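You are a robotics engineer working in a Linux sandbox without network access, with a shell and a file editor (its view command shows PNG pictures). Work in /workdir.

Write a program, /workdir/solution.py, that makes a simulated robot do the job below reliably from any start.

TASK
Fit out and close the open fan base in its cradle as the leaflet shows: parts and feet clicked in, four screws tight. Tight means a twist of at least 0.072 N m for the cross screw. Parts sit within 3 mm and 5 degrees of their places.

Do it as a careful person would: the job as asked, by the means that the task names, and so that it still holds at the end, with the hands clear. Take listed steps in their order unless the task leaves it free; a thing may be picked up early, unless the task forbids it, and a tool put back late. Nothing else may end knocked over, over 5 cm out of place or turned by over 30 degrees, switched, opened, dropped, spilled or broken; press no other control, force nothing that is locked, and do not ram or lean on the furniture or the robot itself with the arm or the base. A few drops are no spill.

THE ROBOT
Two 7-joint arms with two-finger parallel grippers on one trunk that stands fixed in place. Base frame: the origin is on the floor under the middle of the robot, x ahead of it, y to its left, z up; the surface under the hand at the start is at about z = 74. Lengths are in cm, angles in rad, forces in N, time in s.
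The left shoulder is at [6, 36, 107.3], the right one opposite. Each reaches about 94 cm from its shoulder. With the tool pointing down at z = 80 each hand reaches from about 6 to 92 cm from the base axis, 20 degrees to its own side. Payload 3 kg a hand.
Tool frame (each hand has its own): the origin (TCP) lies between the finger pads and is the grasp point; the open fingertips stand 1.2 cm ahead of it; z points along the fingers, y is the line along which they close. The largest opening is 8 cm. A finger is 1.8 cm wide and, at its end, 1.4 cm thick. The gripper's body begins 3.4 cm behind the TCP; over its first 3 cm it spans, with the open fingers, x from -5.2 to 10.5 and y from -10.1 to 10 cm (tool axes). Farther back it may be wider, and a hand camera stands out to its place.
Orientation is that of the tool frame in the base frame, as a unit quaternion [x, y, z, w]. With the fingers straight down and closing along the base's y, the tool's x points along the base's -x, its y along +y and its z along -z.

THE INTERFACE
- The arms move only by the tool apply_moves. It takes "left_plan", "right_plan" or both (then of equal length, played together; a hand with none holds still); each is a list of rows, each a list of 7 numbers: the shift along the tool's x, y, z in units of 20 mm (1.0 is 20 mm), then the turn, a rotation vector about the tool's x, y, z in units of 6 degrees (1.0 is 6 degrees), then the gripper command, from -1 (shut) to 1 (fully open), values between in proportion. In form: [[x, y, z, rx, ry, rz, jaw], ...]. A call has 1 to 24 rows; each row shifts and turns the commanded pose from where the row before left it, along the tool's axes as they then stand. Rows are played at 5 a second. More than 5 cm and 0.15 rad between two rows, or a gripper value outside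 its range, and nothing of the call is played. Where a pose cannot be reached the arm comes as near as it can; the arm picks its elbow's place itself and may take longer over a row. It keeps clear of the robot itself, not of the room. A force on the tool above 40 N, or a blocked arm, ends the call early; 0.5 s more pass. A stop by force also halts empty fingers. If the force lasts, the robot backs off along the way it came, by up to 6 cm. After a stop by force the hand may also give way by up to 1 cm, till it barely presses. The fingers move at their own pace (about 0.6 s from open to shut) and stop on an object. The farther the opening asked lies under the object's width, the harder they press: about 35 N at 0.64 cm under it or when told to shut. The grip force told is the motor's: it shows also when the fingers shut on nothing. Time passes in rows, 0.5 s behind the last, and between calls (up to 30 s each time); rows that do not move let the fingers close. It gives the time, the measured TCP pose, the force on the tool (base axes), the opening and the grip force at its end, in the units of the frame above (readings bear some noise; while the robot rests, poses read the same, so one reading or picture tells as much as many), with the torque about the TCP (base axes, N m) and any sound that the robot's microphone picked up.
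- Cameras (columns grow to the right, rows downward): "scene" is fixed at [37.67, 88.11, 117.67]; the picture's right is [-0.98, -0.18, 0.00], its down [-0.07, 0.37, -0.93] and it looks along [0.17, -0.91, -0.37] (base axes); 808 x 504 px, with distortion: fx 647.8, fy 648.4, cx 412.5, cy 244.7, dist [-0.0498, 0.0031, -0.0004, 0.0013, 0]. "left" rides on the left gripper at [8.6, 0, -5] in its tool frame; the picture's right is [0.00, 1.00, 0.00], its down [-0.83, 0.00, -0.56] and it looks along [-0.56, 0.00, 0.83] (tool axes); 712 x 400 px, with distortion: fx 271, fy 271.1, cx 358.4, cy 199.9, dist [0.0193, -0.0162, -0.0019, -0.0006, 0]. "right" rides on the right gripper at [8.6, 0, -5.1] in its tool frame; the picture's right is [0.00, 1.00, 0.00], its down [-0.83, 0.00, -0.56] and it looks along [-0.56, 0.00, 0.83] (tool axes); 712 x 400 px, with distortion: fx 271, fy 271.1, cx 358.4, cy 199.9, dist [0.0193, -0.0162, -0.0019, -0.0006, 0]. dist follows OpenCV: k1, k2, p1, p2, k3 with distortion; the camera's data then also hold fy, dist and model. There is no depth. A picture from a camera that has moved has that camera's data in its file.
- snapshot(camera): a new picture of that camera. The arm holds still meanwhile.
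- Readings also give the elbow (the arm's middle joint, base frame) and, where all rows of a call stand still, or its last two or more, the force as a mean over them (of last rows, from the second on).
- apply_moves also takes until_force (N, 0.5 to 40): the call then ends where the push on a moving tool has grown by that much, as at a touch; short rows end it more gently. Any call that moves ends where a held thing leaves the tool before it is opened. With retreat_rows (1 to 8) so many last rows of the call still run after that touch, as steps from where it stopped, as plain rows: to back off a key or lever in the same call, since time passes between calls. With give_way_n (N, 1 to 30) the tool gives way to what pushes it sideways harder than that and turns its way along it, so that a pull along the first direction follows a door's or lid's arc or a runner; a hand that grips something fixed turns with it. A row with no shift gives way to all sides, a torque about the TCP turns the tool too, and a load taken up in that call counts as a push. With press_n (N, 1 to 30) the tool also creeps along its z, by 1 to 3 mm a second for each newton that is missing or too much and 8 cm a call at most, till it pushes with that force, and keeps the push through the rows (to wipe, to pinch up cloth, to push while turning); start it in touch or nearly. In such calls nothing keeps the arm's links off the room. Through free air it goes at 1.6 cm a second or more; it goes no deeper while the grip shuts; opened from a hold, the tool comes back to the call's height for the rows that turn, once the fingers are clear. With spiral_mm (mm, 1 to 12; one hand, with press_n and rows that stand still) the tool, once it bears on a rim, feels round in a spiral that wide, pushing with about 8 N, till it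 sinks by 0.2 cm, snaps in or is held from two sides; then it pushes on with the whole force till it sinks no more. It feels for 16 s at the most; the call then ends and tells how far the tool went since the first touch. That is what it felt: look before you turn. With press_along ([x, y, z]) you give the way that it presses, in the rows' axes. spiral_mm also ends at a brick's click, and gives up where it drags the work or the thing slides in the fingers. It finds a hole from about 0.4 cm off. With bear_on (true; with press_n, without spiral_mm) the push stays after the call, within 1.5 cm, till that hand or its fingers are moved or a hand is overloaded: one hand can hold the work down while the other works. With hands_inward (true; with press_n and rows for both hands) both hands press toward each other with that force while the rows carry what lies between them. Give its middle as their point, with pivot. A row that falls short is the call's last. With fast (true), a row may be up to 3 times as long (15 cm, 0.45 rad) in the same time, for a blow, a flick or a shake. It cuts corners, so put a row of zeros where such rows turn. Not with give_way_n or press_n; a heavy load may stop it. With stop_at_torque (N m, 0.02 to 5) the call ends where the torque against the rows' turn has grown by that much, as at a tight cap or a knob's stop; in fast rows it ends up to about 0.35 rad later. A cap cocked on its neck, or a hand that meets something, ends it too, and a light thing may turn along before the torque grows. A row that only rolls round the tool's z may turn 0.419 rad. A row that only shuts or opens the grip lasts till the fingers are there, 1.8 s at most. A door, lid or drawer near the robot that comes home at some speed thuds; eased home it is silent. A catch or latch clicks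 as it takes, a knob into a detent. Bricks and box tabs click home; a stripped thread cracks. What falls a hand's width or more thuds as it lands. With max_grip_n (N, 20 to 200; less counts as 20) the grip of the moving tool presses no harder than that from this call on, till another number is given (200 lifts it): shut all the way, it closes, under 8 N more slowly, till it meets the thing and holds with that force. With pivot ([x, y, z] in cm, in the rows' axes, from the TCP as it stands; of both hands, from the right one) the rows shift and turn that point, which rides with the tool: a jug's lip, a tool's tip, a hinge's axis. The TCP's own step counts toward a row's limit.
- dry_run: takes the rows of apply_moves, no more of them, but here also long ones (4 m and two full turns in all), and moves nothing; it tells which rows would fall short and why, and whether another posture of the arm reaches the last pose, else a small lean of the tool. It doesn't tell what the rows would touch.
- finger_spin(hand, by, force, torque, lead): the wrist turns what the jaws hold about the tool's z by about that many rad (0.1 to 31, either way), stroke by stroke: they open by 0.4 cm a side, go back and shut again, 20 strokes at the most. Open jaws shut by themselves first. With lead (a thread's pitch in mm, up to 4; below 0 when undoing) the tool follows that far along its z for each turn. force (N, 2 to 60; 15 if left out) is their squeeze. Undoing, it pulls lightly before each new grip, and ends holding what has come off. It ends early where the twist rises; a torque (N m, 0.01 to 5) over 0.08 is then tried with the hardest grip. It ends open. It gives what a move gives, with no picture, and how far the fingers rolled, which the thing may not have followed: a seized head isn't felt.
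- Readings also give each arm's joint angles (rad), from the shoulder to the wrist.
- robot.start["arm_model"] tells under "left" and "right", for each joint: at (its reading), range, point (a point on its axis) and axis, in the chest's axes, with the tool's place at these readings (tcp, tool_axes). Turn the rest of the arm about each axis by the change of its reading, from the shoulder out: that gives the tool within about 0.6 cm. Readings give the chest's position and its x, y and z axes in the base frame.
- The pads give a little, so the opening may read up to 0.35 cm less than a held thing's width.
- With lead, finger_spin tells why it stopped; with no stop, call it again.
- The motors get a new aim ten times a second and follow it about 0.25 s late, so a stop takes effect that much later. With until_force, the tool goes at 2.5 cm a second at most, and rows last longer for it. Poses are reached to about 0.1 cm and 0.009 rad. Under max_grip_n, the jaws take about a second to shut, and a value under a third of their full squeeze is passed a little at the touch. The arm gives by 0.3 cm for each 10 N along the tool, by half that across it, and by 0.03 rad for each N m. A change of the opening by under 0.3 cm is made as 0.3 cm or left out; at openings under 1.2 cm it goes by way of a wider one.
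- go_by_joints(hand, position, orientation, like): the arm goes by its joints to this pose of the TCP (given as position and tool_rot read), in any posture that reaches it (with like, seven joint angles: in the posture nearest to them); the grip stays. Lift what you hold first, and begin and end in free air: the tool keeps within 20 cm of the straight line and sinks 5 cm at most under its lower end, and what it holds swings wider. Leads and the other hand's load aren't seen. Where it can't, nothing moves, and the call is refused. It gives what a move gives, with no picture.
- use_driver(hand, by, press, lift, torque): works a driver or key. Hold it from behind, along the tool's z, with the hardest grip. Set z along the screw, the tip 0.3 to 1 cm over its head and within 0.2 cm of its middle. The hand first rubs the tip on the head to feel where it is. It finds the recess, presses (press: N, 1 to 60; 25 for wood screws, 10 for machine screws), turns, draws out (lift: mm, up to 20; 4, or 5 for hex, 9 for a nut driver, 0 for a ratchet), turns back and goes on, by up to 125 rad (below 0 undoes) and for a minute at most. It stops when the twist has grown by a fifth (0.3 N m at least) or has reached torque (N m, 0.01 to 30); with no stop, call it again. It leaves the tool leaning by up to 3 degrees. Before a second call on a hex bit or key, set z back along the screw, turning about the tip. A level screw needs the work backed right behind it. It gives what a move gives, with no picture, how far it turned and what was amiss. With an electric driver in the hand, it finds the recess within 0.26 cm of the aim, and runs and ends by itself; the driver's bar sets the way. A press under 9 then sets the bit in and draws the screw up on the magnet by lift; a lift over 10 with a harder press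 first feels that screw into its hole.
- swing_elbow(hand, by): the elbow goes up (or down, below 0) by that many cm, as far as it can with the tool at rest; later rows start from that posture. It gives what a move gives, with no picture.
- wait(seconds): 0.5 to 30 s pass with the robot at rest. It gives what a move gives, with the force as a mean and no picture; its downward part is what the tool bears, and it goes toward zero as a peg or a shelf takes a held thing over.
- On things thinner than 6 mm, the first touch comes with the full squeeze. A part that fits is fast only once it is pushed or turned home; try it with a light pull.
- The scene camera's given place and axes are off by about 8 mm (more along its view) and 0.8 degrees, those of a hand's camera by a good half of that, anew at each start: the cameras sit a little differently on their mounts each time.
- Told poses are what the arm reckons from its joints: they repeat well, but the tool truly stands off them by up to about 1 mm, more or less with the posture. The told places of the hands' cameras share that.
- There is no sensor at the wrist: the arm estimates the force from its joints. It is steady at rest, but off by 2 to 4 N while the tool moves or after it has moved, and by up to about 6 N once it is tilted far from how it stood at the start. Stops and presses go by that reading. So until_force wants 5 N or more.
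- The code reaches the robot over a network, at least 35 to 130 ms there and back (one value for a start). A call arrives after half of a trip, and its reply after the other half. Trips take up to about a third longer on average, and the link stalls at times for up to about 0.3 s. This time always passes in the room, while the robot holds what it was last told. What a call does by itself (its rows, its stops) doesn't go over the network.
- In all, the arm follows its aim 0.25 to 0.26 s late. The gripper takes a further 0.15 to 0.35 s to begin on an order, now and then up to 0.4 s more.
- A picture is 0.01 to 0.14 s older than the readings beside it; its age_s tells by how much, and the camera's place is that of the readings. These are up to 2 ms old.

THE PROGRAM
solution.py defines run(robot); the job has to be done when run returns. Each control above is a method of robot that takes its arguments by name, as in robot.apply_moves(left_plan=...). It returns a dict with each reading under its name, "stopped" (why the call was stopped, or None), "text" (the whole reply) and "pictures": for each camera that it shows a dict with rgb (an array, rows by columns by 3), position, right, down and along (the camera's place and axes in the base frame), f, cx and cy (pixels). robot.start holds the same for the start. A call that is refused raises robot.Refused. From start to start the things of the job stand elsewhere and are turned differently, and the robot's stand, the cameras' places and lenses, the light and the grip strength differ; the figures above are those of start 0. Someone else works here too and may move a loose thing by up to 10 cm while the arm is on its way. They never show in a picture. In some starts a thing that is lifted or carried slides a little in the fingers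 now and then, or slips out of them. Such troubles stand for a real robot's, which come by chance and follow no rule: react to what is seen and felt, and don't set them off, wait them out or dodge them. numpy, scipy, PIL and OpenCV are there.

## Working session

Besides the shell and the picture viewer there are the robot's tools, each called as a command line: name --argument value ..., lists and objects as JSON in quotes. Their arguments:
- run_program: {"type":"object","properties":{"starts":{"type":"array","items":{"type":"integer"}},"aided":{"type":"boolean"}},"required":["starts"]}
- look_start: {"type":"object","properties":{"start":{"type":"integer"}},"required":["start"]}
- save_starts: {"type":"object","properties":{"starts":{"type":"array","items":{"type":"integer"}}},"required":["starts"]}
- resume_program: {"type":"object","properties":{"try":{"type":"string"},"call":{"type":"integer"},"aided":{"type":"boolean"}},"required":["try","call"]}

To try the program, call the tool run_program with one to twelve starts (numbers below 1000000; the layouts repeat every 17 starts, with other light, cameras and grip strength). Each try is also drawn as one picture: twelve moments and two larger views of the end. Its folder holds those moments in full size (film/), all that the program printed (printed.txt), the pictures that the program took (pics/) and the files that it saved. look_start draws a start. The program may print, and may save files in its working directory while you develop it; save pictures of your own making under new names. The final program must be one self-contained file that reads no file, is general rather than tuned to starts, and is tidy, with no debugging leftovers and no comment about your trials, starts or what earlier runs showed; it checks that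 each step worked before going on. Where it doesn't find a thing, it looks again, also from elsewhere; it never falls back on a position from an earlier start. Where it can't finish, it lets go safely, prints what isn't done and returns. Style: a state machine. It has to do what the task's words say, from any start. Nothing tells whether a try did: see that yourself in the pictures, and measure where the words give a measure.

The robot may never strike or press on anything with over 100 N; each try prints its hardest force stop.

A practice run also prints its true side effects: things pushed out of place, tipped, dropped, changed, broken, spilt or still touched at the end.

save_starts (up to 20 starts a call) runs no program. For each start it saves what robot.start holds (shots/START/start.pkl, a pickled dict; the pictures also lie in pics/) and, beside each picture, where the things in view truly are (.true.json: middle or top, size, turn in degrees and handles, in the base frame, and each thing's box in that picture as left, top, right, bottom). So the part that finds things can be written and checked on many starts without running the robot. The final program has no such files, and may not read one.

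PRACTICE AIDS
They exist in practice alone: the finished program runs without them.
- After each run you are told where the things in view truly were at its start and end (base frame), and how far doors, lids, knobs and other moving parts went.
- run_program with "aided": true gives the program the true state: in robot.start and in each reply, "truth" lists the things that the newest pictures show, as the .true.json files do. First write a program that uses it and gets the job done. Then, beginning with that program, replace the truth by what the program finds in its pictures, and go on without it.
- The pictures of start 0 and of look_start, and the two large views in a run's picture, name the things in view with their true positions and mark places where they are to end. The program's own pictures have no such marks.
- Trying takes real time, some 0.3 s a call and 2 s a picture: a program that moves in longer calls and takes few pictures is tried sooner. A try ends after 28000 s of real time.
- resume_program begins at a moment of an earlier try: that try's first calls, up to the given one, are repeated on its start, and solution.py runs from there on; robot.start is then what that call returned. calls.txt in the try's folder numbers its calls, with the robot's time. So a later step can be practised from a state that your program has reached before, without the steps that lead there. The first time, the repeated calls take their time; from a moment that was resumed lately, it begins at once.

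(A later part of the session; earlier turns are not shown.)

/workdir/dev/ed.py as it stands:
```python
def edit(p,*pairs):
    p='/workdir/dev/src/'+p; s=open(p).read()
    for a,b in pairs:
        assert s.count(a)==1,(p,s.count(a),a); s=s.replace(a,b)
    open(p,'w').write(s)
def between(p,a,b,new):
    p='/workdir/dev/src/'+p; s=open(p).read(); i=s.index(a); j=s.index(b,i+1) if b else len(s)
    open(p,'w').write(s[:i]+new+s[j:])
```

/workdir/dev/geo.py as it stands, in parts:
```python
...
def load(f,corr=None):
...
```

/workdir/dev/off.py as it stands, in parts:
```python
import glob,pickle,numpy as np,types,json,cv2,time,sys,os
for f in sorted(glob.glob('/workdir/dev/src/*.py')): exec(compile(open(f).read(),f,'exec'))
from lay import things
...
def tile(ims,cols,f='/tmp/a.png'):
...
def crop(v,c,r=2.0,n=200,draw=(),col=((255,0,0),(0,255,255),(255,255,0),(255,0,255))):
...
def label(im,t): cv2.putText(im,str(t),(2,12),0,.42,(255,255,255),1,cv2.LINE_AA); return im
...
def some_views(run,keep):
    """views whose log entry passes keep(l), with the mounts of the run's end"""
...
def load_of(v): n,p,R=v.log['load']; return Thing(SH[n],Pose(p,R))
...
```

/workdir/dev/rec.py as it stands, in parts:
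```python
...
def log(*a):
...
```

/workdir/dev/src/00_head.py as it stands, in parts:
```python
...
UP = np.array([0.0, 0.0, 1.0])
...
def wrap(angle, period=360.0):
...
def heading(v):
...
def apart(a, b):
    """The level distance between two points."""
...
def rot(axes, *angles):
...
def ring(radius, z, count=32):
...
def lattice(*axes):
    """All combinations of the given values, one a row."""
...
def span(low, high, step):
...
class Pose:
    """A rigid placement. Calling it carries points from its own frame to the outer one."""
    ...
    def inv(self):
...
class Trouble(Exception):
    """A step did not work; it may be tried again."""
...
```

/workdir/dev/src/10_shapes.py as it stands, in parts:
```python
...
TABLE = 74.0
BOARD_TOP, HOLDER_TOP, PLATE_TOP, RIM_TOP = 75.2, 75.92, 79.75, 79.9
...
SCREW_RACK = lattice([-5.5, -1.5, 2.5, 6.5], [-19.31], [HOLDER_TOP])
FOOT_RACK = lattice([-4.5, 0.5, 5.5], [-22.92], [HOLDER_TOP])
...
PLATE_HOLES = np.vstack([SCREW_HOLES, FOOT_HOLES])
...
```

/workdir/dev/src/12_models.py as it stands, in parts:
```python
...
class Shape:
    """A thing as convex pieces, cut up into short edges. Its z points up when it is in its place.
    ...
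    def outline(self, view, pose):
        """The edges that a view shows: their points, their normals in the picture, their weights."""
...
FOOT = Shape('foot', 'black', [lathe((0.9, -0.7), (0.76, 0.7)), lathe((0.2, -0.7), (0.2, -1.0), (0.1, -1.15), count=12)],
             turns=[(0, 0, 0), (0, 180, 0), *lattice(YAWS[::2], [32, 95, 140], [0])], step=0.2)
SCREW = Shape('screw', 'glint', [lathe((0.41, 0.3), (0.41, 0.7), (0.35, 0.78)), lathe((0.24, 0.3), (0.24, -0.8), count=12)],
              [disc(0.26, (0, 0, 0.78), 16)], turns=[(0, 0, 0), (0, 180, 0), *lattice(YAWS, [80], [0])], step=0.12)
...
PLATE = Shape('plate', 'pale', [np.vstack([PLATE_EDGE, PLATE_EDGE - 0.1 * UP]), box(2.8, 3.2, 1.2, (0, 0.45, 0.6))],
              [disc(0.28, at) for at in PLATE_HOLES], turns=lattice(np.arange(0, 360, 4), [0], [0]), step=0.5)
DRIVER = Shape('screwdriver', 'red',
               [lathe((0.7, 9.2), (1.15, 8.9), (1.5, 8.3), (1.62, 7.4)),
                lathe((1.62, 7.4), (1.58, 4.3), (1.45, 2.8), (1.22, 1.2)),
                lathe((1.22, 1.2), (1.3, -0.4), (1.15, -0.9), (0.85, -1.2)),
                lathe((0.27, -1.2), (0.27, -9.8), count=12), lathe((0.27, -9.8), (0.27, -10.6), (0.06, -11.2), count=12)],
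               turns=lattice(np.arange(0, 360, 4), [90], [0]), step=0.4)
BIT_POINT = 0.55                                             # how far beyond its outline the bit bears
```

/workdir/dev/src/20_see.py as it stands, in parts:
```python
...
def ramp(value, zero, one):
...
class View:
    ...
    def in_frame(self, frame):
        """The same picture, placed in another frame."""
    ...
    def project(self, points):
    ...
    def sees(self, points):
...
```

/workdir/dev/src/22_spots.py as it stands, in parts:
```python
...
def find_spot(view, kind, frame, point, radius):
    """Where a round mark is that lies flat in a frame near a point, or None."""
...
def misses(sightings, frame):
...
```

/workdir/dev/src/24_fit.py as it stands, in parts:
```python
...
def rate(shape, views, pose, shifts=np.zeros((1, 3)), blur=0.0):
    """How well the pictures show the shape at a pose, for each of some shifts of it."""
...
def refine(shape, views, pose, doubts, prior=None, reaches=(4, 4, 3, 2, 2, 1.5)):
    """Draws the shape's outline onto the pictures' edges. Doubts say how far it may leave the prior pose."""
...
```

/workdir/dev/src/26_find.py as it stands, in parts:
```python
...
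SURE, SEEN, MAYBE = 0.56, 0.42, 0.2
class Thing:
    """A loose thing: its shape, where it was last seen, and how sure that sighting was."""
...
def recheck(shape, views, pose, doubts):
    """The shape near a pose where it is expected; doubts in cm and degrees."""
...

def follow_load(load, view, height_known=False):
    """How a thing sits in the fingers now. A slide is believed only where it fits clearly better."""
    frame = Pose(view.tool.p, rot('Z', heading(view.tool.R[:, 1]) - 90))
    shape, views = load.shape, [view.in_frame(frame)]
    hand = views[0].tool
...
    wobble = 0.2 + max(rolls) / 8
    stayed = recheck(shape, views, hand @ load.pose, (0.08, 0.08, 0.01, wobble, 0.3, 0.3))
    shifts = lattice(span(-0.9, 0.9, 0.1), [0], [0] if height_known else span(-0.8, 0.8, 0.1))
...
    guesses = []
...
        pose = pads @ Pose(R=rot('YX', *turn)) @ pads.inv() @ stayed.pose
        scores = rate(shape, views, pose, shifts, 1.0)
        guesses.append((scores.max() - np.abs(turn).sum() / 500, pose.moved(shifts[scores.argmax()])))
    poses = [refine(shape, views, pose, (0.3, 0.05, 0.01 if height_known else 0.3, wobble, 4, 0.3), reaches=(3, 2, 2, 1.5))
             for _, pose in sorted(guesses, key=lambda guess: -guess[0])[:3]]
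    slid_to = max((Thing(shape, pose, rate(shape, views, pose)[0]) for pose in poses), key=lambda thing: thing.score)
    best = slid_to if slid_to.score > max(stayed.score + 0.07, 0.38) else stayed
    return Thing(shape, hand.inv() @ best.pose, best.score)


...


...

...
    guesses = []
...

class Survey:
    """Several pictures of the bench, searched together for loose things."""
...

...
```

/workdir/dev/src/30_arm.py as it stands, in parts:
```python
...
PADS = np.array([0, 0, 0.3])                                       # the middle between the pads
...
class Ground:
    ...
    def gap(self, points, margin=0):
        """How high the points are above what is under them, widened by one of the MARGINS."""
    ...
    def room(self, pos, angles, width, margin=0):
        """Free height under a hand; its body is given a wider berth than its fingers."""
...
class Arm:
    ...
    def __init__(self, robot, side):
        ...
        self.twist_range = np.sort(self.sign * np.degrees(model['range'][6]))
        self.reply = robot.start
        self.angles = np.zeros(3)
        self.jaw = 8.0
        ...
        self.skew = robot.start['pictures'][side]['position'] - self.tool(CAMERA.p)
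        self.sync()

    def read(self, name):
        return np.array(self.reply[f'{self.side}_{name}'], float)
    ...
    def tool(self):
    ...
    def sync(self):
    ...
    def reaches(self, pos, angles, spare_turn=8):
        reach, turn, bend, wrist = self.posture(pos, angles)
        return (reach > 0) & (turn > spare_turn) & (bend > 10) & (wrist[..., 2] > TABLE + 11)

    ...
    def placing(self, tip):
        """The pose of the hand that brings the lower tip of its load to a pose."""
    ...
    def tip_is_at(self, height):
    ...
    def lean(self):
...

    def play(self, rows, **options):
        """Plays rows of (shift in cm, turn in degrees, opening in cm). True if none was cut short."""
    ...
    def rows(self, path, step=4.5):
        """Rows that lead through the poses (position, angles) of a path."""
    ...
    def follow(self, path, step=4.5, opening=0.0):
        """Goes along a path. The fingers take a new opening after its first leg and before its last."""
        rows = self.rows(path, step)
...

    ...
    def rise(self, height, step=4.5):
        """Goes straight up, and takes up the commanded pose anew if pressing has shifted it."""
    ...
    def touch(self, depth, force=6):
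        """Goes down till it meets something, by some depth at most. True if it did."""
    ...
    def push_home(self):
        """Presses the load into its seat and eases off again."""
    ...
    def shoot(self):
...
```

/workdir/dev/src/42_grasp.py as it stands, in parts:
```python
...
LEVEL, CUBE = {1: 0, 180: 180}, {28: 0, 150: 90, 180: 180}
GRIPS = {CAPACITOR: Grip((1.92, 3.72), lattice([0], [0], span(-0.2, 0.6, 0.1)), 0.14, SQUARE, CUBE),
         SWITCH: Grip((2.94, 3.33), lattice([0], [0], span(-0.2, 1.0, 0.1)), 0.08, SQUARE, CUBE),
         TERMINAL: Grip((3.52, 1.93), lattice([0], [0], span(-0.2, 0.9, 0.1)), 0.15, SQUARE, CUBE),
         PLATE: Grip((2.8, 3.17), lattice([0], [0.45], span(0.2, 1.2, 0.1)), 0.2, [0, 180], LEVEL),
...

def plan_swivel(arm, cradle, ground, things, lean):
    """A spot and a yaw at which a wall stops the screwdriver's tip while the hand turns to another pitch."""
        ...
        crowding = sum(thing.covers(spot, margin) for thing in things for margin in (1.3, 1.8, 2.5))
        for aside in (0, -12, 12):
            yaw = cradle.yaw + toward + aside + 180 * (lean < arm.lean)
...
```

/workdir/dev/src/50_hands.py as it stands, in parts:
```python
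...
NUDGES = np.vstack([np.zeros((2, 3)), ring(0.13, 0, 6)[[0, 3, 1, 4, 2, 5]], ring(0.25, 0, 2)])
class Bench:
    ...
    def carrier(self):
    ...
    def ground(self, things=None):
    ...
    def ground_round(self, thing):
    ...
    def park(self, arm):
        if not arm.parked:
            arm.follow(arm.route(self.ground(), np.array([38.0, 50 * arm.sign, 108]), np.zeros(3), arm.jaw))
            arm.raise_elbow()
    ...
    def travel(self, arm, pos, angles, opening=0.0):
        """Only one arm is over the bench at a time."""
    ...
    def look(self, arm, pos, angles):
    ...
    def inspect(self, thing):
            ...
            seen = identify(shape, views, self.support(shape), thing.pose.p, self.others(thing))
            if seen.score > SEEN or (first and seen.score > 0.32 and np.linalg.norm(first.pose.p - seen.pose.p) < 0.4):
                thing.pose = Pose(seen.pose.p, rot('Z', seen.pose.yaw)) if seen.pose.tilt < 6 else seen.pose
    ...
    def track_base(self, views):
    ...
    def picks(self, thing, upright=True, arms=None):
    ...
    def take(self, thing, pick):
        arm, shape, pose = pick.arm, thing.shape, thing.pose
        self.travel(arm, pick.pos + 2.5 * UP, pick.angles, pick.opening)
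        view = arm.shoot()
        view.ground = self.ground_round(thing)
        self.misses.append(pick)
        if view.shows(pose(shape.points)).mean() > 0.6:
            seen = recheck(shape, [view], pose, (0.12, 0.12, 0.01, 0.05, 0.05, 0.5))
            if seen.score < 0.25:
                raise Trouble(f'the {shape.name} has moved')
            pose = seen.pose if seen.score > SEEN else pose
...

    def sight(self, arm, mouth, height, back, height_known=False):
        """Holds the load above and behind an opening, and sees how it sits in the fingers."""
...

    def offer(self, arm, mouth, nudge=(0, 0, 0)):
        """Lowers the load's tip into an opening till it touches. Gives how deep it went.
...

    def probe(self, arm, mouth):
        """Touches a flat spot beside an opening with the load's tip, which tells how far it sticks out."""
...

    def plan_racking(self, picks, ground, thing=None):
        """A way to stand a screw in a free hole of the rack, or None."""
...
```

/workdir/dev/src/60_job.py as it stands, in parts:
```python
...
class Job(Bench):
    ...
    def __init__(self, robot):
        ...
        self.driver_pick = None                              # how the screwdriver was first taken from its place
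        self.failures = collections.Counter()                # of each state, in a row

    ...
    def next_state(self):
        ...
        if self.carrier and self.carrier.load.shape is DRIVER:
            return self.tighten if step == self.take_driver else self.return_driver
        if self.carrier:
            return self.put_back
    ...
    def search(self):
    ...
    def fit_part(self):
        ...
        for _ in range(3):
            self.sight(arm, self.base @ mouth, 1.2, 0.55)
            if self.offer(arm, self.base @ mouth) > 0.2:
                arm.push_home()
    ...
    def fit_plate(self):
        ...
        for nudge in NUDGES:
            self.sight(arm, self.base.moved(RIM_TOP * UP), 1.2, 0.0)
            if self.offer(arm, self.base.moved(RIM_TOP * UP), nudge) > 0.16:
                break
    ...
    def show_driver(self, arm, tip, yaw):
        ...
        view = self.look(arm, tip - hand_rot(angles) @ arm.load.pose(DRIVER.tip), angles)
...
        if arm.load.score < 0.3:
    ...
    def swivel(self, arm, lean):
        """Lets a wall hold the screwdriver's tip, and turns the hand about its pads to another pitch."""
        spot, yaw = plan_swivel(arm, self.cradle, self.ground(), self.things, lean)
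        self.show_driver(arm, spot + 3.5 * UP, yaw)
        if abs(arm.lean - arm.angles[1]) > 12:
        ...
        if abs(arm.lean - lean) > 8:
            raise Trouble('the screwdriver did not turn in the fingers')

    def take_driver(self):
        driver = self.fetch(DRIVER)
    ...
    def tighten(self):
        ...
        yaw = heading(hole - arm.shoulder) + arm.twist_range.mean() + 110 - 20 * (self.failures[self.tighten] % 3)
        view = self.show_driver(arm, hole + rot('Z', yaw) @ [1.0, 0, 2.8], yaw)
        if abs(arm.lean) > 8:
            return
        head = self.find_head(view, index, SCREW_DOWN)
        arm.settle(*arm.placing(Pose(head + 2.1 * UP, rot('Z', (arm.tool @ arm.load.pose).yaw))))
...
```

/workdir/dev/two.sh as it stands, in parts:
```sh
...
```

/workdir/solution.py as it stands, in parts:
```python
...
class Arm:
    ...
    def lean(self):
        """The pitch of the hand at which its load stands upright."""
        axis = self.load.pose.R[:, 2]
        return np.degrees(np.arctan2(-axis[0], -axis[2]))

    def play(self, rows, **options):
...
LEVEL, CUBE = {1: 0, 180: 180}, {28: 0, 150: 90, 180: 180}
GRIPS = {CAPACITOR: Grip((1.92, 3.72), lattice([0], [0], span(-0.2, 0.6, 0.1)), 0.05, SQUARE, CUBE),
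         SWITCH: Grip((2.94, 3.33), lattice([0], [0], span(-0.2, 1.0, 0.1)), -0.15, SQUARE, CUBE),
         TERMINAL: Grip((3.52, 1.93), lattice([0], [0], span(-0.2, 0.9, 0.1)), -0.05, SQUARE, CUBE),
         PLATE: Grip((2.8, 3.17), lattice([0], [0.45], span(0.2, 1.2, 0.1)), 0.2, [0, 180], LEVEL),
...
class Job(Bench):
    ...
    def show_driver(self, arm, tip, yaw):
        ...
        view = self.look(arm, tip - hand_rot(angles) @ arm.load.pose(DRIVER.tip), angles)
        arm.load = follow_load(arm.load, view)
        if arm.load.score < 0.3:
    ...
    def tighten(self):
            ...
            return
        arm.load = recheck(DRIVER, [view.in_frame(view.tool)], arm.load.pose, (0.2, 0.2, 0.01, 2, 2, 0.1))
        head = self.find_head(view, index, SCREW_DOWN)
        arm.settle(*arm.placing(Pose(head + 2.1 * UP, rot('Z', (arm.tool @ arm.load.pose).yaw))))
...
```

```bash
cd /workdir/dev
cat > /tmp/e.py <<'E'
import sys; sys.path.insert(0,'/workdir/dev')
from ed import *
edit('42_grasp.py',("span(-0.2, 0.6, 0.1)), 0.05,","span(-0.2, 0.6, 0.1)), 0.14,"),("span(-0.2, 1.0, 0.1)), -0.15,","span(-0.2, 1.0, 0.1)), 0.08,"),("span(-0.2, 0.9, 0.1)), -0.05,","span(-0.2, 0.9, 0.1)), 0.15,"))
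between('26_find.py','def follow_load','class Survey','''def follow_load(load, view, height_known=False):
    """How a thing sits in the fingers now. A slide is believed only where it fits clearly better."""
    frame = Pose(view.tool.p, rot('Z', heading(view.tool.R[:, 1]) - 90))
    shape, views = load.shape, [view.in_frame(frame)]
    hand = views[0].tool
    rolls = {SCREW: span(-16, 16, 4), PLATE: [0]}.get(shape, span(-5, 5, 5))
    wobble = 0.2 + max(rolls) / 8
    stayed = recheck(shape, views, hand @ load.pose, (0.08, 0.08, 0.01, wobble, 0.3, 0.3))
    shifts = lattice(span(-0.9, 0.9, 0.1), [0], [0] if height_known else span(-0.8, 0.8, 0.1))
    pads = Pose(hand(0.8 * UP))
    guesses = []
    for turn in lattice(span(-12, 12, 4 if shape.small else 2), rolls):
        pose = pads @ Pose(R=rot('YX', *turn)) @ pads.inv() @ stayed.pose
        scores = rate(shape, views, pose, shifts, 1.0)
        guesses.append((scores.max() - np.abs(turn).sum() / 500, pose.moved(shifts[scores.argmax()])))
    poses = [refine(shape, views, pose, (0.3, 0.05, 0.01 if height_known else 0.3, wobble, 4, 0.3), reaches=(3, 2, 2, 1.5))
             for _, pose in sorted(guesses, key=lambda guess: -guess[0])[:3]]
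    slid_to = max((Thing(shape, pose, rate(shape, views, pose)[0]) for pose in poses), key=lambda thing: thing.score)
    best = slid_to if slid_to.score > max(stayed.score + 0.07, 0.38) else stayed
    return Thing(shape, hand.inv() @ best.pose, best.score)


def lean_of(hold):
    """The pitch of the hand at which a thing that it holds in some pose stands upright."""
    return np.degrees(np.arctan2(-hold.R[0, 2], -hold.R[2, 2]))


def follow_driver(load, view):
    """Like follow_load. The screwdriver may have swung far; the longest stretch of matching outline tells where to."""
    views, lean = [view.in_frame(view.tool)], lean_of(load.pose)
    shifts = lattice(span(-0.75, 0.75, 0.15), [0], span(-0.75, 0.75, 0.15))

    def merit(pose, score):
        points, _, weights = DRIVER.outline(views[0], pose)
        moved = np.linalg.norm(pose.inv()(PADS) - load.pose.inv()(PADS))
        return (score - 0.2) * weights @ views[0].sees(points) - 1.5 * abs(lean_of(pose) - lean) - 20 * moved
    guesses = []
    for turn in lattice(span(-100, 100, 2.5) - lean, [-5, 0, 5]):
        pose = Pose(PADS, rot('YXY', lean + turn[0], turn[1], -lean)) @ Pose(-PADS) @ load.pose
        scores = rate(DRIVER, views, pose, shifts, 2.0)
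        pose = pose.moved(shifts[scores.argmax()])
        guesses.append((merit(pose, 1.4 * scores.max()), pose))
    poses = [load.pose] + [pose for _, pose in sorted(guesses, key=lambda guess: -guess[0])[:8]]
    found = [recheck(DRIVER, views, refine(DRIVER, views, pose, (0.2, 0.1, 0.2, 2, 2, 2)), (0.05, 0.05, 0.05, 1, 1, 1))
             for pose in poses]
    best = max(found, key=lambda thing: merit(thing.pose, thing.score))
    end_on = max(lean, lean_of(best.pose)) < -30
    return Thing(DRIVER, load.pose, best.score) if end_on else best


''')
edit('30_arm.py',('''        """The pitch of the hand at which its load stands upright."""
        axis = self.load.pose.R[:, 2]
        return np.degrees(np.arctan2(-axis[0], -axis[2]))
''','''        return lean_of(self.load.pose)
'''))
edit('60_job.py',("arm.load = follow_load(arm.load, view)","arm.load = follow_driver(arm.load, view)"),
("        arm.load = recheck(DRIVER, [view.in_frame(view.tool)], arm.load.pose, (0.2, 0.2, 0.01, 2, 2, 0.1))\n",""))
E
python3 /tmp/e.py; cat > t28.py <<'E'
import sys,re; sys.path.insert(0,'/workdir/dev')
from off import *
runs=sorted(os.path.basename(d) for d in glob.glob('/workdir/runs/0[23]*') if int(os.path.basename(d)[:3])>=28 and os.path.exists(d+'/views.pkl'))
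for run in runs[int(sys.argv[1])::2]:
    try: V=some_views(run,lambda l:l['tag'][0]=='show_driver')
    except Exception as e: continue
    out=[]
    for n,v in list(V.items())[:9]:
        L=load_of(v); t=time.time(); r=follow_driver(L,v); t=time.time()-t
        s='%d:%.0f>%.0f/%.1f(%.2f)'%(n,lean_of(L.pose),lean_of(r.pose),r.pose.inv()(PADS)[2],r.score)
        if len(out)<2:  # with a wrong expectation
            w=0 if lean_of(L.pose)<-30 else -80
            W=Thing(DRIVER,Pose(PADS,rot('Y',w-lean_of(L.pose)))@Pose(-PADS)@L.pose); s+='[%.0f]'%lean_of(follow_driver(W,v).pose)
        out.append(s)
    if out: print(run[:3],run[9:],' '.join(out),'%.1fs'%t,flush=True)
E
time ./two.sh t28.py
```

```text
029 18 175:-93>-93/6.3(0.80)[-93] 185:-0>-2/5.8(0.75)[-2] 187:0>-2/5.8(0.78) 195:-83>-83/5.8(0.81) 0.8s
029 21 136:-87>-87/6.3(0.80)[-87] 144:0>-1/6.0(0.80)[-2] 146:-1>-2/5.9(0.80) 155:-77>-77/5.9(0.75) 0.8s
029 28 167:-72>-72/6.1(0.73)[-70] 172:-65>-65/6.0(0.82)[-61] 180:-0>-1/6.3(0.74) 183:-1>-2/6.2(0.71) 190:-62>-62/6.3(0.74) 0.7s
031 34 592:-87>-87/6.3(0.75)[-83] 600:0>-1/6.1(0.76)[-1] 602:-1>-2/6.0(0.74) 633:-1>-1/6.0(0.73) 657:-1>-1/6.0(0.73) 686:-1>-1/6.0(0.77) 704:0>0/6.0(0.80) 713:-77>-77/6.0(0.70) 0.8s
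031 39 601:-90>-90/6.2(0.78)[-91] 609:-0>-1/6.0(0.76)[1] 612:-1>-1/6.0(0.77) 634:-1>-1/6.0(0.79) 645:-1>-0/6.1(0.75) 657:-1>-1/6.0(0.76) 670:-1>-1/6.0(0.77) 679:-80>-80/6.0(0.78) 0.7s
031 45 730:-72>-72/6.2(0.77)[-70] 738:0>-1/6.2(0.72)[-0] 740:-1>-2/6.1(0.68) 762:-1>-2/6.1(0.67) 786:-2>-8/6.3(0.74) 788:-15>-9/6.1(0.76) 793:-15>-10/6.0(0.69) 798:-15>-9/6.1(0.71) 803:-16>-9/6.1(0.72) 0.8s
028 1 644:-90>-90/6.2(0.84)[-93] 662:-0>-52/5.9(0.65)[-80] 697:-0>-48/6.7(0.58) 699:-40>-40/5.4(0.52) 704:-40>-40/5.4(0.67) 709:-40>-40/5.4(0.68) 714:-39>-39/5.4(0.71) 725:-0>-38/5.9(0.55) 751:-1>-41/5.5(0.31) 0.8s
028 3 575:-87>-87/6.3(0.80)[-88] 592:0>-5/5.9(0.80)[-5] 611:-4>-5/5.9(0.80) 636:-5>-5/5.9(0.81) 654:-5>-5/6.2(0.79) 671:-5>-5/6.2(0.78) 0.8s
028 6 557:-84>-84/6.3(0.78)[-87] 575:-0>-0/6.0(0.80)[-0] 597:2>-0/6.0(0.78) 620:2>0/6.0(0.79) 636:3>0/6.1(0.77) 649:2>0/6.1(0.80) 0.8s
028 8 562:-87>-87/6.3(0.82)[-89] 579:-0>-87/6.0(0.75)[-80] 582:-40>-40/6.4(0.63) 587:-40>-40/6.4(0.83) 592:-40>-40/6.4(0.80) 597:-51>-51/6.3(0.83) 602:-51>-51/6.3(0.87) 607:-51>-51/6.3(0.88) 612:-51>-51/6.3(0.87) 0.8s
029 20 208:-90>-90/6.2(0.83)[-93] 217:-0>-2/6.1(0.82)[-2] 219:-2>-2/6.0(0.78) 227:-80>-80/6.1(0.73) 0.7s
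029 26 239:-90>-90/6.3(0.73)[-91] 248:-0>-1/5.8(0.75)[-1] 250:1>0/5.5(0.65) 259:-80>-80/5.6(0.65) 0.8s
029 32 202:-93>-93/6.3(0.77)[-96] 211:0>-1/6.0(0.79)[-1] 213:0>-2/5.9(0.80) 222:-83>-83/5.9(0.86) 0.7s
031 38 736:-87>-87/6.3(0.80)[-89] 744:-0>-2/6.0(0.81)[-2] 747:-2>-2/6.0(0.76) 767:-2>-2/6.0(0.78) 789:-2>-2/6.0(0.76) 816:-2>-2/6.0(0.75) 841:-2>-2/6.0(0.74) 850:-77>-77/6.0(0.71) 0.9s
031 50 668:-90>-90/6.3(0.72)[-94] 677:0>-1/6.0(0.77)[-1] 680:-0>-0/5.9(0.60) 703:-1>1/6.2(0.57) 721:-1>-0/6.5(0.77) 741:-1>-0/6.8(0.76) 773:-1>-1/6.7(0.77) 781:-80>-80/6.7(0.51) 785:-122>-122/6.8(0.64) 0.8s
real	1m4.316s
user	1m43.225s
sys	0m0.513s
```

```bash
cd /workdir/dev; cat > /tmp/e.py <<'E'
import sys; sys.path.insert(0,'/workdir/dev')
from ed import *
between('26_find.py','def follow_driver','class Survey','''def follow_driver(load, view):
    """Like follow_load. The screwdriver may have swung far; the longest stretch of matching outline tells where to."""
    views, lean = [view.in_frame(view.tool)], lean_of(load.pose)

    def merit(thing):
        points, _, weights = DRIVER.outline(views[0], thing.pose)
        moved = np.linalg.norm(thing.pose.inv()(PADS) - load.pose.inv()(PADS))
        return (thing.score - 0.2) * weights @ views[0].sees(points) - 1.5 * abs(lean_of(thing.pose) - lean) - 20 * moved

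    def swung(pose, pitch, roll, step, blur):
        pose = Pose(PADS, rot('YXY', pitch, roll, -lean_of(pose))) @ Pose(-PADS) @ pose
        shifts = lattice(span(-0.7, 0.7, step), [0], span(-0.7, 0.7, step))
        scores = rate(DRIVER, views, pose, shifts, blur)
        return Thing(DRIVER, pose.moved(shifts[scores.argmax()]), (1 + blur / 5) * scores.max())

    def best_of(guesses, count, *poses):
        poses = [*poses, *(guess.pose for guess in sorted(guesses, key=merit)[-count:])]
        poses = [refine(DRIVER, views, pose, (0.2, 0.1, 0.2, 2, 2, 2), reaches=(3, 3, 2, 2, 1.5)) for pose in poses]
        return max((Thing(DRIVER, pose, rate(DRIVER, views, pose)[0]) for pose in poses), key=merit)
    best = best_of([swung(load.pose, *turn, 0.15, 2.0) for turn in lattice(span(-100, 100, 2.5), [-5, 0, 5])], 8, load.pose)
    best = best_of([swung(best.pose, lean_of(best.pose) + turn, 0, 0.1, 1.0) for turn in span(-4, 4, 0.5)], 4, best.pose)
    end_on = lean < -30 and abs(lean_of(best.pose) - lean) < 25
    return Thing(DRIVER, load.pose, best.score) if end_on else best


''')
E
python3 /tmp/e.py; sed -i 's/>=28 and/>=29 and/' t28.py; ./two.sh t28.py
```

```text
029 18 175:-93>-93/6.3(0.78)[-94] 185:-0>-1/5.8(0.78)[-1] 187:0>-2/5.8(0.80) 195:-83>-83/5.8(0.73) 1.0s
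029 21 136:-87>-87/6.3(0.73)[-87] 144:0>-2/5.9(0.80)[-2] 146:-1>-2/5.8(0.76) 155:-77>-77/5.9(0.75) 0.9s
029 28 167:-72>-72/6.1(0.70)[-68] 172:-65>-65/6.0(0.77)[-70] 180:-0>-1/6.3(0.73) 183:-1>-2/6.2(0.71) 190:-62>-62/6.3(0.78) 1.0s
031 34 592:-87>-87/6.3(0.75)[-88] 600:0>-1/6.1(0.73)[-1] 602:-1>-1/6.0(0.74) 633:-1>-1/6.0(0.73) 657:-1>-1/6.0(0.72) 686:-1>-0/6.0(0.77) 704:0>0/6.0(0.80) 713:-77>-77/6.0(0.69) 1.0s
031 39 601:-90>-90/6.2(0.78)[-92] 609:-0>-2/5.8(0.78)[-2] 612:-1>-1/6.0(0.77) 634:-1>-1/6.0(0.79) 645:-1>-1/6.0(0.74) 657:-1>-1/5.9(0.77) 670:-1>-0/6.1(0.76) 679:-80>-80/6.0(0.78) 1.1s
031 45 730:-72>-72/6.2(0.75)[-70] 738:0>-1/6.2(0.72)[-0] 740:-1>-2/6.1(0.68) 762:-1>-2/6.2(0.67) 786:-2>-8/6.3(0.73) 788:-15>-8/6.3(0.77) 793:-15>-9/6.1(0.72) 798:-15>-9/6.1(0.71) 803:-16>-9/6.1(0.73) 0.9s
029 20 208:-90>-90/6.2(0.82)[-95] 217:-0>-2/6.1(0.82)[-2] 219:-2>-2/6.0(0.78) 227:-80>-80/6.1(0.73) 0.9s
029 26 239:-90>-90/6.3(0.74)[-90] 248:-0>-1/5.8(0.77)[-1] 250:1>-2/5.7(0.73) 259:-80>-80/5.6(0.79) 0.9s
029 32 202:-93>-93/6.3(0.76)[-93] 211:0>-2/5.8(0.80)[-2] 213:0>-2/5.9(0.79) 222:-83>-83/5.9(0.87) 0.9s
031 38 736:-87>-87/6.3(0.79)[-89] 744:-0>-2/6.0(0.81)[-2] 747:-2>-2/6.0(0.74) 767:-2>-2/6.0(0.79) 789:-2>-2/6.0(0.76) 816:-2>-2/6.0(0.75) 841:-2>-2/6.0(0.74) 850:-77>-77/6.0(0.72) 0.8s
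031 50 668:-90>-90/6.3(0.84)[-95] 677:0>-1/6.0(0.76)[-1] 680:-0>-1/6.0(0.73) 703:-1>-1/6.4(0.77) 721:-1>-0/6.5(0.77) 741:-1>-0/6.8(0.76) 773:-1>-1/6.7(0.77) 781:-80>-80/6.7(0.71) 785:-122>-70/6.4(0.65) 0.8s
```

```bash
cd /workdir/dev; cat > /tmp/q.py <<'E'
import sys,re; sys.path.insert(0,'/workdir/dev')
from off import *
for run in '028_start6 031_start34 031_start38 031_start39 031_start45 031_start50'.split():
    V=list(some_views(run,lambda l:l['tag'][0]=='show_driver').values())
    L=load_of(V[1]); out=[]
    for v,w in zip(V[1:7],V[2:]):
        L=follow_driver(L,v)
        out.append('%d old %s new %s'%(v.n,load_of(w).pose(DRIVER.tip),L.pose(DRIVER.tip)))
    print(run,*out,sep='\n  ')
E
python3 /tmp/q.py; python3 tw.py 031_start34 031_start38 031_start39 031_start45 031_start50 | cut -c1-330
```

```text
028_start6
  575 old [ 0.24  0.02 17.84] new [-0.04 -0.01 17.48]
  597 old [ 0.3   0.08 17.83] new [ 0.02  0.03 17.5 ]
  620 old [ 0.48  0.09 17.82] new [ 0.19  0.07 17.5 ]
  636 old [ 0.48  0.1  17.82] new [ 0.26  0.1  17.61]
031_start34
  600 old [-0.28 -0.   17.58] new [-0.29 -0.01 17.57]
  602 old [-0.47 -0.09 17.57] new [-0.54 -0.08 17.49]
  633 old [-0.28  0.   17.56] new [-0.44  0.02 17.45]
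  657 old [-0.33 -0.05 17.56] new [-0.42 -0.02 17.48]
  686 old [-0.03  0.05 17.55] new [-0.15  0.05 17.48]
  704 old [-16.83   0.06   4.08] new [ 0.02  0.06 17.52]
031_start38
  744 old [-0.64  0.   17.5 ] new [-0.64  0.   17.5 ]
  747 old [-0.67 -0.   17.5 ] new [-0.67 -0.   17.51]
  767 old [-0.61  0.01 17.5 ] new [-0.63  0.01 17.48]
  789 old [-0.6   0.01 17.5 ] new [-0.6   0.01 17.51]
  816 old [-0.59  0.05 17.5 ] new [-0.65  0.02 17.49]
  841 old [-16.79   0.02   4.07] new [-0.85 -0.04 17.45]
031_start39
  609 old [-0.44 -0.04 17.53] new [-0.7  -0.07 17.31]
  612 old [-0.46 -0.05 17.53] new [-0.49 -0.04 17.48]
  634 old [-0.51 -0.01 17.53] new [-0.51 -0.   17.5 ]
  645 old [-0.42 -0.01 17.53] new [-0.4  -0.01 17.56]
  657 old [-0.48 -0.   17.53] new [-0.53  0.02 17.43]
  670 old [-17.02   0.05   3.03] new [-0.44  0.05 17.58]
031_start45
  738 old [-0.04  0.02 17.68] new [-0.28  0.02 17.68]
  740 old [-0.27 -0.02 17.68] new [-0.31 -0.02 17.62]
  762 old [-0.35  0.06 17.68] new [-0.41 -0.01 17.59]
  786 old [-4.48  0.11 17.07] new [-2.28 -1.43 17.58]
  788 old [-4.56  0.18 17.05] new [-2.22 -1.37 17.64]
  793 old [-4.6   0.06 17.03] new [-2.24 -1.32 17.62]
031_start50
  677 old [-0.29  0.02 17.38] new [-0.44  0.01 17.46]
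  680 old [-0.4  -0.02 17.49] new [-0.4  -0.02 17.48]
  703 old [-0.39 -0.02 17.92] new [-0.56 -0.02 17.88]
  721 old [-0.31  0.03 17.92] new [-0.23  0.04 17.94]
  741 old [-0.49 -0.04 18.17] new [ 0.09  0.08 18.18]
  773 old [-17.62   0.04   3.35] new [-0.61  0.09 18.19]
start34:600 T34/-4 33/8 33/-22 31/-15 32/-12 31/-11 31/4 32/-11 31/-7 29/1 33/7 32/-12 23/-8 23/-20 22/2 21/-10 22/13 21/-12 20/12 21/9 21/17 21/38 21/30 22/0
start34:631 T31/0 32/-5 33/-7 33/4 34/-15 32/6 24/-3 22/-22 22/-2 22/15 22/20 25/17 20/10 22/25 22/24 22/47 22/-7
start34:655 T35/3 33/-9 31/-20 31/-4 33/-13 32/-11 31/-19 34/0 34/-6 35/-2 34/-12 30/4 21/2 23/-8 23/-3 23/5 23/17 23/6 26/24 21/15 24/36 24/-11
start34:684 T24/-11 23/8 24/8 24/3 24/9 26/15 23/25 23/22 23/36 23/-7
start38:744 T57/-7 39/-10 36/19 28/-14 29/-6 29/30 30/12 29/3 29/19 29/9 30/19 30/37 29/54 31/6
start38:765 T40/-11 39/1 38/-5 38/3 39/2 37/-8 38/-13 38/-7 28/9 28/-6 28/9 29/21 30/19 30/41 28/-13
start38:787 T39/0 39/-21 39/2 38/6 37/-21 38/-6 38/-2 39/-21 40/-8 40/-11 40/8 39/-14 37/-17 29/-2 29/3 29/18 30/28 29/24 29/21 31/-20
start38:814 T37/-3 38/-7 39/6 39/2 38/6 38/-2 36/-1 39/-8 38/13 38/-11 38/8 38/2 36/-8 29/2 28/23 28/14 28/40 29/-8
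start39:609 T29/16 28/-5 28/-7 27/10 28/13 30/13 28/17 29/-10 26/4 18/2 17/-3 18/25 18/19 18/20 18/31 17/37 19/2
start39:632 T18/20 18/51 20/34 20/6
start39:643 T22/11 17/42 18/29 16/27 19/-6
start39:655 T29/4 17/1 16/21 18/21 18/37 19/-7
start45:738 T64/15 61/5 60/2 63/20 60/20 61/12 62/24 62/10 42/6 40/7 31/10 31/-10 29/15 29/19 29/31 30/24 30/7
start45:760 T67/14 65/11 65/20 66/4 66/2 64/3 49/-2 48/-14 48/-7 48/17 49/5 50/1 50/14 51/29 50/28 39/30 39/1
start50:677 T29/-1 28/-9 29/-17 28/-3 27/-23 17/-8 20/-8 16/-4 19/15 18/6 18/6 18/17 17/10 20/24 19/39 19/-17
start50:701 T34/-18 29/-6 25/-25 25/-19 23/2 23/13 23/1 21/20 21/28 24/30 25/3
start50:719 T31/-22 31/-6 31/-13 34/-23 33/-17 31/-28 25/-17 25/-10 23/10 26/-15 24/4 24/20 23/30 23/37 24/-27
start50:739 T59/-6 57/-9 48/-20 41/-12 42/-17 42/-13 41/-15 41/-26 42/-1 43/-25 40/-14 43/-20 40/-31 41/-2 41/-22 30/0 30/-6 31/-13 31/12 31/22 32/27 32/15 32/26 32/34 33/3
```

```bash
cd /workdir/dev; cat > /tmp/q.py <<'E'
import sys,re; sys.path.insert(0,'/workdir/dev')
from off import *
BIT=Shape('bit','black',DRIVER.pieces[-1:],step=.12)
ims=[]
for run in '031_start34 031_start38 031_start39 031_start45 031_start50'.split():
    V=list(some_views(run,lambda l:l['tag'][0]=='show_driver').values())
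    L=load_of(V[1]); out=[]
    for v,w in list(zip(V[1:6],V[2:]))[:3 if '45' in run else 9]:
        L=follow_driver(L,v); u=v.in_frame(v.tool); O=load_of(w)
        if v is V[1]: continue
        b=recheck(BIT,[u],L.pose,(.35,.1,.01,.01,.01,.01))
        out.append('%d old %s new %s bit %s %.2f'%(v.n,O.pose(DRIVER.tip),L.pose(DRIVER.tip),b.pose(DRIVER.tip),b.score))
        ims+=[label(crop(u,O.pose(DRIVER.tip+.5*UP),1.6,150,d),v.n) for d in ([],[u.project(BIT.outline(u,p)[0])[::2] for p in (O.pose,b.pose)])]
    print(run,*out,sep='\n  ')
tile(ims,10)
E
python3 /tmp/q.py
```

```text
031_start34
  602 old [-0.47 -0.09 17.57] new [-0.54 -0.08 17.49] bit [-0.47 -0.08 17.49] 0.25
  633 old [-0.28  0.   17.56] new [-0.44  0.02 17.45] bit [-0.18  0.01 17.45] 0.30
  657 old [-0.33 -0.05 17.56] new [-0.42 -0.02 17.48] bit [-0.17 -0.   17.48] 0.32
  686 old [-0.03  0.05 17.55] new [-0.15  0.05 17.48] bit [ 0.03  0.04 17.48] 0.40
031_start38
  747 old [-0.67 -0.   17.5 ] new [-0.67 -0.   17.51] bit [-0.53 -0.   17.51] 0.24
  767 old [-0.61  0.01 17.5 ] new [-0.63  0.01 17.48] bit [-0.55  0.02 17.48] 0.38
  789 old [-0.6   0.01 17.5 ] new [-0.6   0.01 17.51] bit [-0.52  0.01 17.51] 0.39
  816 old [-0.59  0.05 17.5 ] new [-0.65  0.02 17.49] bit [-0.97  0.   17.49] 0.01
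031_start39
  612 old [-0.46 -0.05 17.53] new [-0.49 -0.04 17.48] bit [-0.69  0.01 17.48] -0.01
  634 old [-0.51 -0.01 17.53] new [-0.51 -0.   17.5 ] bit [-0.43  0.   17.5 ] 0.39
  645 old [-0.42 -0.01 17.53] new [-0.4  -0.01 17.56] bit [-0.45 -0.02 17.56] 0.40
  657 old [-0.48 -0.   17.53] new [-0.53  0.02 17.43] bit [-0.71  0.01 17.43] 0.13
031_start45
  740 old [-0.27 -0.02 17.68] new [-0.31 -0.02 17.62] bit [-0.25 -0.02 17.62] 0.14
  762 old [-0.35  0.06 17.68] new [-0.41 -0.01 17.59] bit [ 0.05  0.02 17.59] 0.33
031_start50
  680 old [-0.4  -0.02 17.49] new [-0.4  -0.02 17.48] bit [-0.37 -0.02 17.48] 0.26
  703 old [-0.39 -0.02 17.92] new [-0.56 -0.02 17.88] bit [-0.56 -0.1  17.88] 0.24
  721 old [-0.31  0.03 17.92] new [-0.23  0.04 17.94] bit [-0.24  0.05 17.94] 0.38
  741 old [-0.49 -0.04 18.17] new [ 0.09  0.08 18.18] bit [ 0.5   0.07 18.18] -0.05
```

View /tmp/a.png

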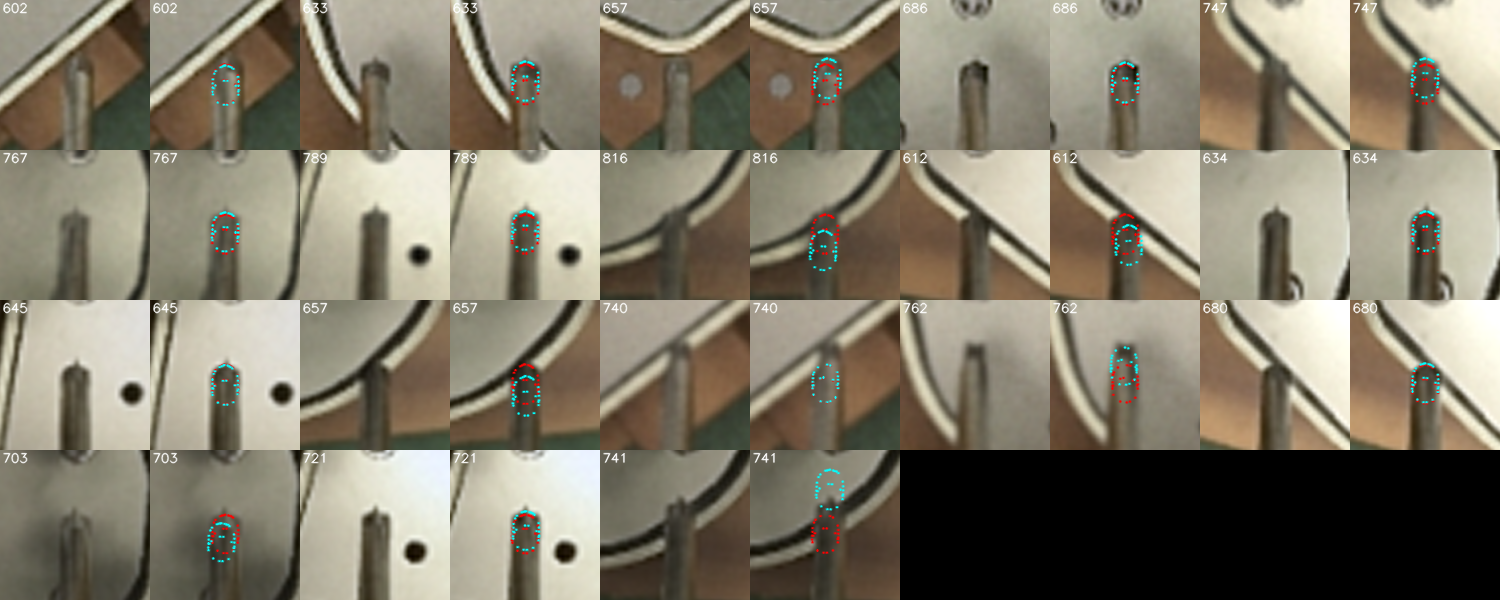

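```bash
cd /workdir/dev; cat > /tmp/e.py <<'E'
import sys; sys.path.insert(0,'/workdir/dev')
from ed import *
edit('12_models.py',("BIT_POINT = 0.55","BIT = Shape('bit', 'black', DRIVER.pieces[-1:], step=0.12)\nBIT_POINT = 0.55"))
between('50_hands.py','    def sight(','    def offer(','''    def sight(self, arm, mouth, height, back):
        """A picture with the load held above and behind an opening."""
        pos, angles = arm.placing(mouth)
        pos = pos + rot('Z', angles[0]) @ [back, 0, height]
        return self.look(arm, pos + UP * max(0, 0.2 - self.ground().room(pos, angles, arm.width)), angles)

''')
between('50_hands.py','    def probe(','    def plan_racking(','''    def plain_spots(self, hole, yaw, radius):
        """Spots round a hole, and how cluttered each is, with the strip behind it as a hand at some yaw sees it."""
        spots = hole + np.vstack([ring(distance, 0, 16) for distance in (1.5, 2.5, 3.5)])
        ahead = rot('Z', yaw)[:, 0]
        patches = spots[:, None] + np.vstack([ring(0.3, 0, 12), ring(radius, 0, 24), ring(0.6, 0, 6) + ahead,
                                              ring(0.6, 0, 6) + 2 * ahead])
        holes = np.vstack([self.base(PLATE_HOLES), self.cradle(SCREW_RACK), self.cradle(FOOT_RACK)])
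        marred = (np.abs(self.ground().gap(patches)) > 0.05) | (apart(patches[:, :, None], holes).min(-1) < 0.7)
        return spots, marred.mean(1) + apart(spots, hole) / 100

    def probe(self, arm, mouth):
        """Learns how the load sits in the fingers: its tip touches a plain spot, and is then looked at against it."""
        pos, angles = arm.placing(mouth)
        spots, clutter = self.plain_spots(mouth.p, angles[0], 0.5 + arm.load.shape.width / 2)
        places = pos + spots - mouth.p
        cost = clutter + ramp(self.ground().room(places, angles, arm.width, 1), 0.5, -0.5)
        self.travel(arm, places[cost.argmin()] + UP, angles)
        if not arm.touch(1.8, force=5):
            raise Trouble(f'the {arm.load.shape.name} sits too deep in the fingers')
        arm.tip_is_at(mouth.p[2])
        arm.rise(0.6)
        arm.load = follow_load(arm.load, arm.shoot(), height_known=True)

    def stick_in(self, arm, hole, turn, depth):
        """Puts a screw or a foot into a hole of the plate or the rack. A foot has to click."""
        in_plate = hole[2] > HOLDER_TOP

        def expected():
            return Pose((self.base if in_plate else arm.cradle)(hole), turn)
        for nudge in NUDGES:
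            self.probe(arm, expected())
            view = self.sight(arm, expected(), 0.5, 0.55 + arm.load.shape.width / 2)
            if in_plate:
                self.track_base([view])
            seen = find_spot(view, 'eye' if in_plate else 'hole', Pose(), expected().p, 0.45)
            sunk = self.offer(arm, expected() if seen is None else Pose(seen, turn), nudge)
            if sunk > depth and arm.load.shape is FOOT:
                arm.push_home()
            if arm.clicked or (sunk > depth and arm.load.shape is SCREW):
                return
            arm.rise(1.6)
        raise Trouble(f'the {arm.load.shape.name} did not go into its hole')

''')
edit('60_job.py',
("            self.sight(arm, self.base @ mouth, 1.2, 0.55)\n","            arm.load = follow_load(arm.load, self.sight(arm, self.base @ mouth, 1.2, 0.55))\n"),
("            self.sight(arm, self.base.moved(RIM_TOP * UP), 1.2, 0.0)\n","            arm.load = follow_load(arm.load, self.sight(arm, self.base.moved(RIM_TOP * UP), 1.2, 0.0))\n"),
('''        view = self.show_driver(arm, hole + rot('Z', yaw) @ [1.0, 0, 2.8], yaw)
        if abs(arm.lean) > 8:
            return
''','''        spots, clutter = self.plain_spots(hole, yaw, 1.0)
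        view = self.show_driver(arm, spots[clutter.argmin()] + rot('Z', yaw) @ [-1.0, 0, 2.8], yaw)
        if abs(arm.lean) > 8:
            return
        bit = recheck(BIT, [view.in_frame(view.tool)], arm.load.pose, (0.35, 0.1, 0.01, 0.01, 0.01, 0.01))
        arm.load.pose = bit.pose if bit.score > 0.25 else arm.load.pose
'''),
("spot, yaw = plan_swivel(arm, self.cradle, self.ground(), self.things, lean)\n","spot, yaw = plan_swivel(arm, self.cradle, self.ground(), self.things, lean, self.bad_spots)\n        self.bad_spots.append(spot)\n"),
("""            raise Trouble('the screwdriver did not turn in the fingers')
""","""            raise Trouble('the screwdriver did not turn in the fingers')
        self.bad_spots.pop()
"""),
("        self.failures = collections.Counter() ","        self.bad_spots = []                                  # where it could not be turned in the fingers\n        self.failures = collections.Counter() "),
("            return self.tighten if step == self.take_driver else self.return_driver\n",
"""            x, y, z = self.carrier.load.pose.inv()(PADS)
            return self.tighten if step == self.take_driver and np.hypot(x, y) < 0.9 and z < 7.6 else self.return_driver
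"""))
edit('42_grasp.py',("things, lean):","things, lean, bad_spots):"),
("        for aside in (0, -12, 12):","        crowding += sum(apart(spot, bad) < 1 for bad in bad_spots) / 2\n        for aside in (0, -12, 12):"))
edit('30_arm.py',
('''        """Goes along a path. The fingers take a new opening after its first leg and before its last."""''',
'''        """Goes along a path, or back again if stopped. The fingers take a new opening between its first and last leg."""'''),
('''            self.sync()
            raise Trouble(f"the {self.side} arm stopped: {self.reply['stopped'] or 'out of reach'}")
''','''            why, way = self.reply['stopped'] or 'out of reach', [(self.pos, self.angles), *path]
            self.sync()
            done = np.argmin([np.linalg.norm(np.r_[pos - self.pos, (angles - self.angles) / 3]) for pos, angles in way])
            self.play(self.rows(way[:max(done, 1)][::-1], step))
            self.sync()
            raise Trouble(f'the {self.side} arm stopped: {why}')
'''),
("        return (reach > 0) & (turn > spare_turn) & (bend > 10) & (wrist[..., 2] > TABLE + 11)",
"""        clear = np.minimum(apart(pos, self.other_rest), apart(wrist, self.other_rest)) > 28
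        return (reach > 0) & (turn > spare_turn) & (bend > 10) & (wrist[..., 2] > TABLE + 11) & clear"""),
("        self.reply = robot.start\n","        self.rest, self.other_rest = lattice([38], [50 * self.sign, -50 * self.sign], [108])\n        self.reply = robot.start\n"))
edit('50_hands.py',("np.array([38.0, 50 * arm.sign, 108])","arm.rest"),
("""        self.travel(arm, pick.pos + 2.5 * UP, pick.angles, pick.opening)
        view = arm.shoot()
        view.ground = self.ground_round(thing)
        self.misses.append(pick)
""","""        self.misses.append(pick)
        self.travel(arm, pick.pos + 2.5 * UP, pick.angles, pick.opening)
        view = arm.shoot()
        view.ground = self.ground_round(thing)
"""),
("            if seen.score > SEEN or (first and seen.score > 0.32 and np.linalg.norm(first.pose.p - seen.pose.p) < 0.4):",
"""            again = first and abs(wrap(yaws[1] - yaws[0])) > 50 and np.linalg.norm(first.pose.p - seen.pose.p) < 0.4
            if seen.score > SEEN or (again and seen.score + first.score > 0.7):"""))
E
python3 /tmp/e.py; python3 lint.py; grep -h -B3 "inspect .* True" ../runs/0{28,29,30,31}*/log.txt | grep -A1 locate | awk '/locate/{s=$NF} /inspect/{if(s<0.5) print s,$4,$5,$NF}' | sort -n | tr '\n' ';'; echo; grep -h -B3 "inspect .* False" ../runs/0{28,29,30,31}*/log.txt | awk '/locate/{if($NF>s)s=$NF} /inspect/{if(s>0.3&&/False/) print s,$4,$NF; s=0}' | sort -n | tr '\n' ';'
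```

```text
1889 lines; long: [1108, 1127, 1186, 1692]
0.24 screw False 80;0.25 screw False 0;0.28 screw False 0;0.30 screw True 80;0.33 screw True 180;0.34 screw True 79;0.36 screw True 80;0.36 screw True 80;0.40 screw True 80;0.41 screw True 80;0.42 screw True 176;0.42 screw True 80;0.43 screw True 80;0.44 screw True 180;0.44 screw True 80;0.44 screw True 80;0.45 screw True 0;0.46 screw True 79;0.47 plate True 0;0.47 screw True 0;0.48 screw True 0;0.48 screw True 0;0.49 foot True 96;0.49 screw True 0;
0.31 screw 80;0.31 screw 80;0.31 screw 80;0.32 screw 80;0.34 screw 0;0.35 capacitor 1;0.35 foot 0;0.35 screw 180;0.35 screw 80;0.35 screw 81;0.37 screw 80;0.42 plate 0;
```

```bash
cd /workdir/dev; cat > t29.py <<'E'
# collect close looks at screws -> /tmp/screws.pkl
import sys,re; sys.path.insert(0,'/workdir/dev')
from off import *
def cases(name,runs):
  for run in runs:
    if not os.path.exists(f'/workdir/runs/{run}/views.pkl'): continue
    T=open(f'/workdir/runs/{run}/log.txt').read().splitlines(); C=[]; ns=None; s=0
    for l in T:
        m=re.search(r'locate (\[.*\]) (\S+)',l)
        if m:
            if eval(m.group(1))!=ns: s=0
            ns=eval(m.group(1)); s=max(s,float(m.group(2)))
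        m=re.search(r'inspect (\D+) (True|False) \[(.*?)\] r\[(.*?)\]',l)
        if m and ns and m.group(1)==name: C.append((ns,s,m.group(2)=='True',Pose(np.array(m.group(3).split(),float),rot('ZYX',*np.array(m.group(4).split(),float)))))
        if m: ns=None
    yield run,C
RUNS=sorted(os.path.basename(d) for d in glob.glob('/workdir/runs/0[23]*') if int(os.path.basename(d)[:3])>=28)
if __name__=='__main__':
  ims=[]
  for run,C in cases('screw',RUNS):
    C=[c for c in C if c[2] and c[3].tilt>20]
    if not C: continue
    V=some_views(run,lambda l:any(l['n'] in c[0] for c in C))
    for ns,s,ok,P in C:
        for n in ns[:2]: ims.append(label(crop(V[n],P.p,1.5,135,[V[n].project(SCREW.outline(V[n],P)[0])[::2]] if n==ns[0] else []),'%s:%d %.2f'%(run[9:],n,s)))
  tile(ims,10)
E
python3 t29.py
```

```text
(no output)
```

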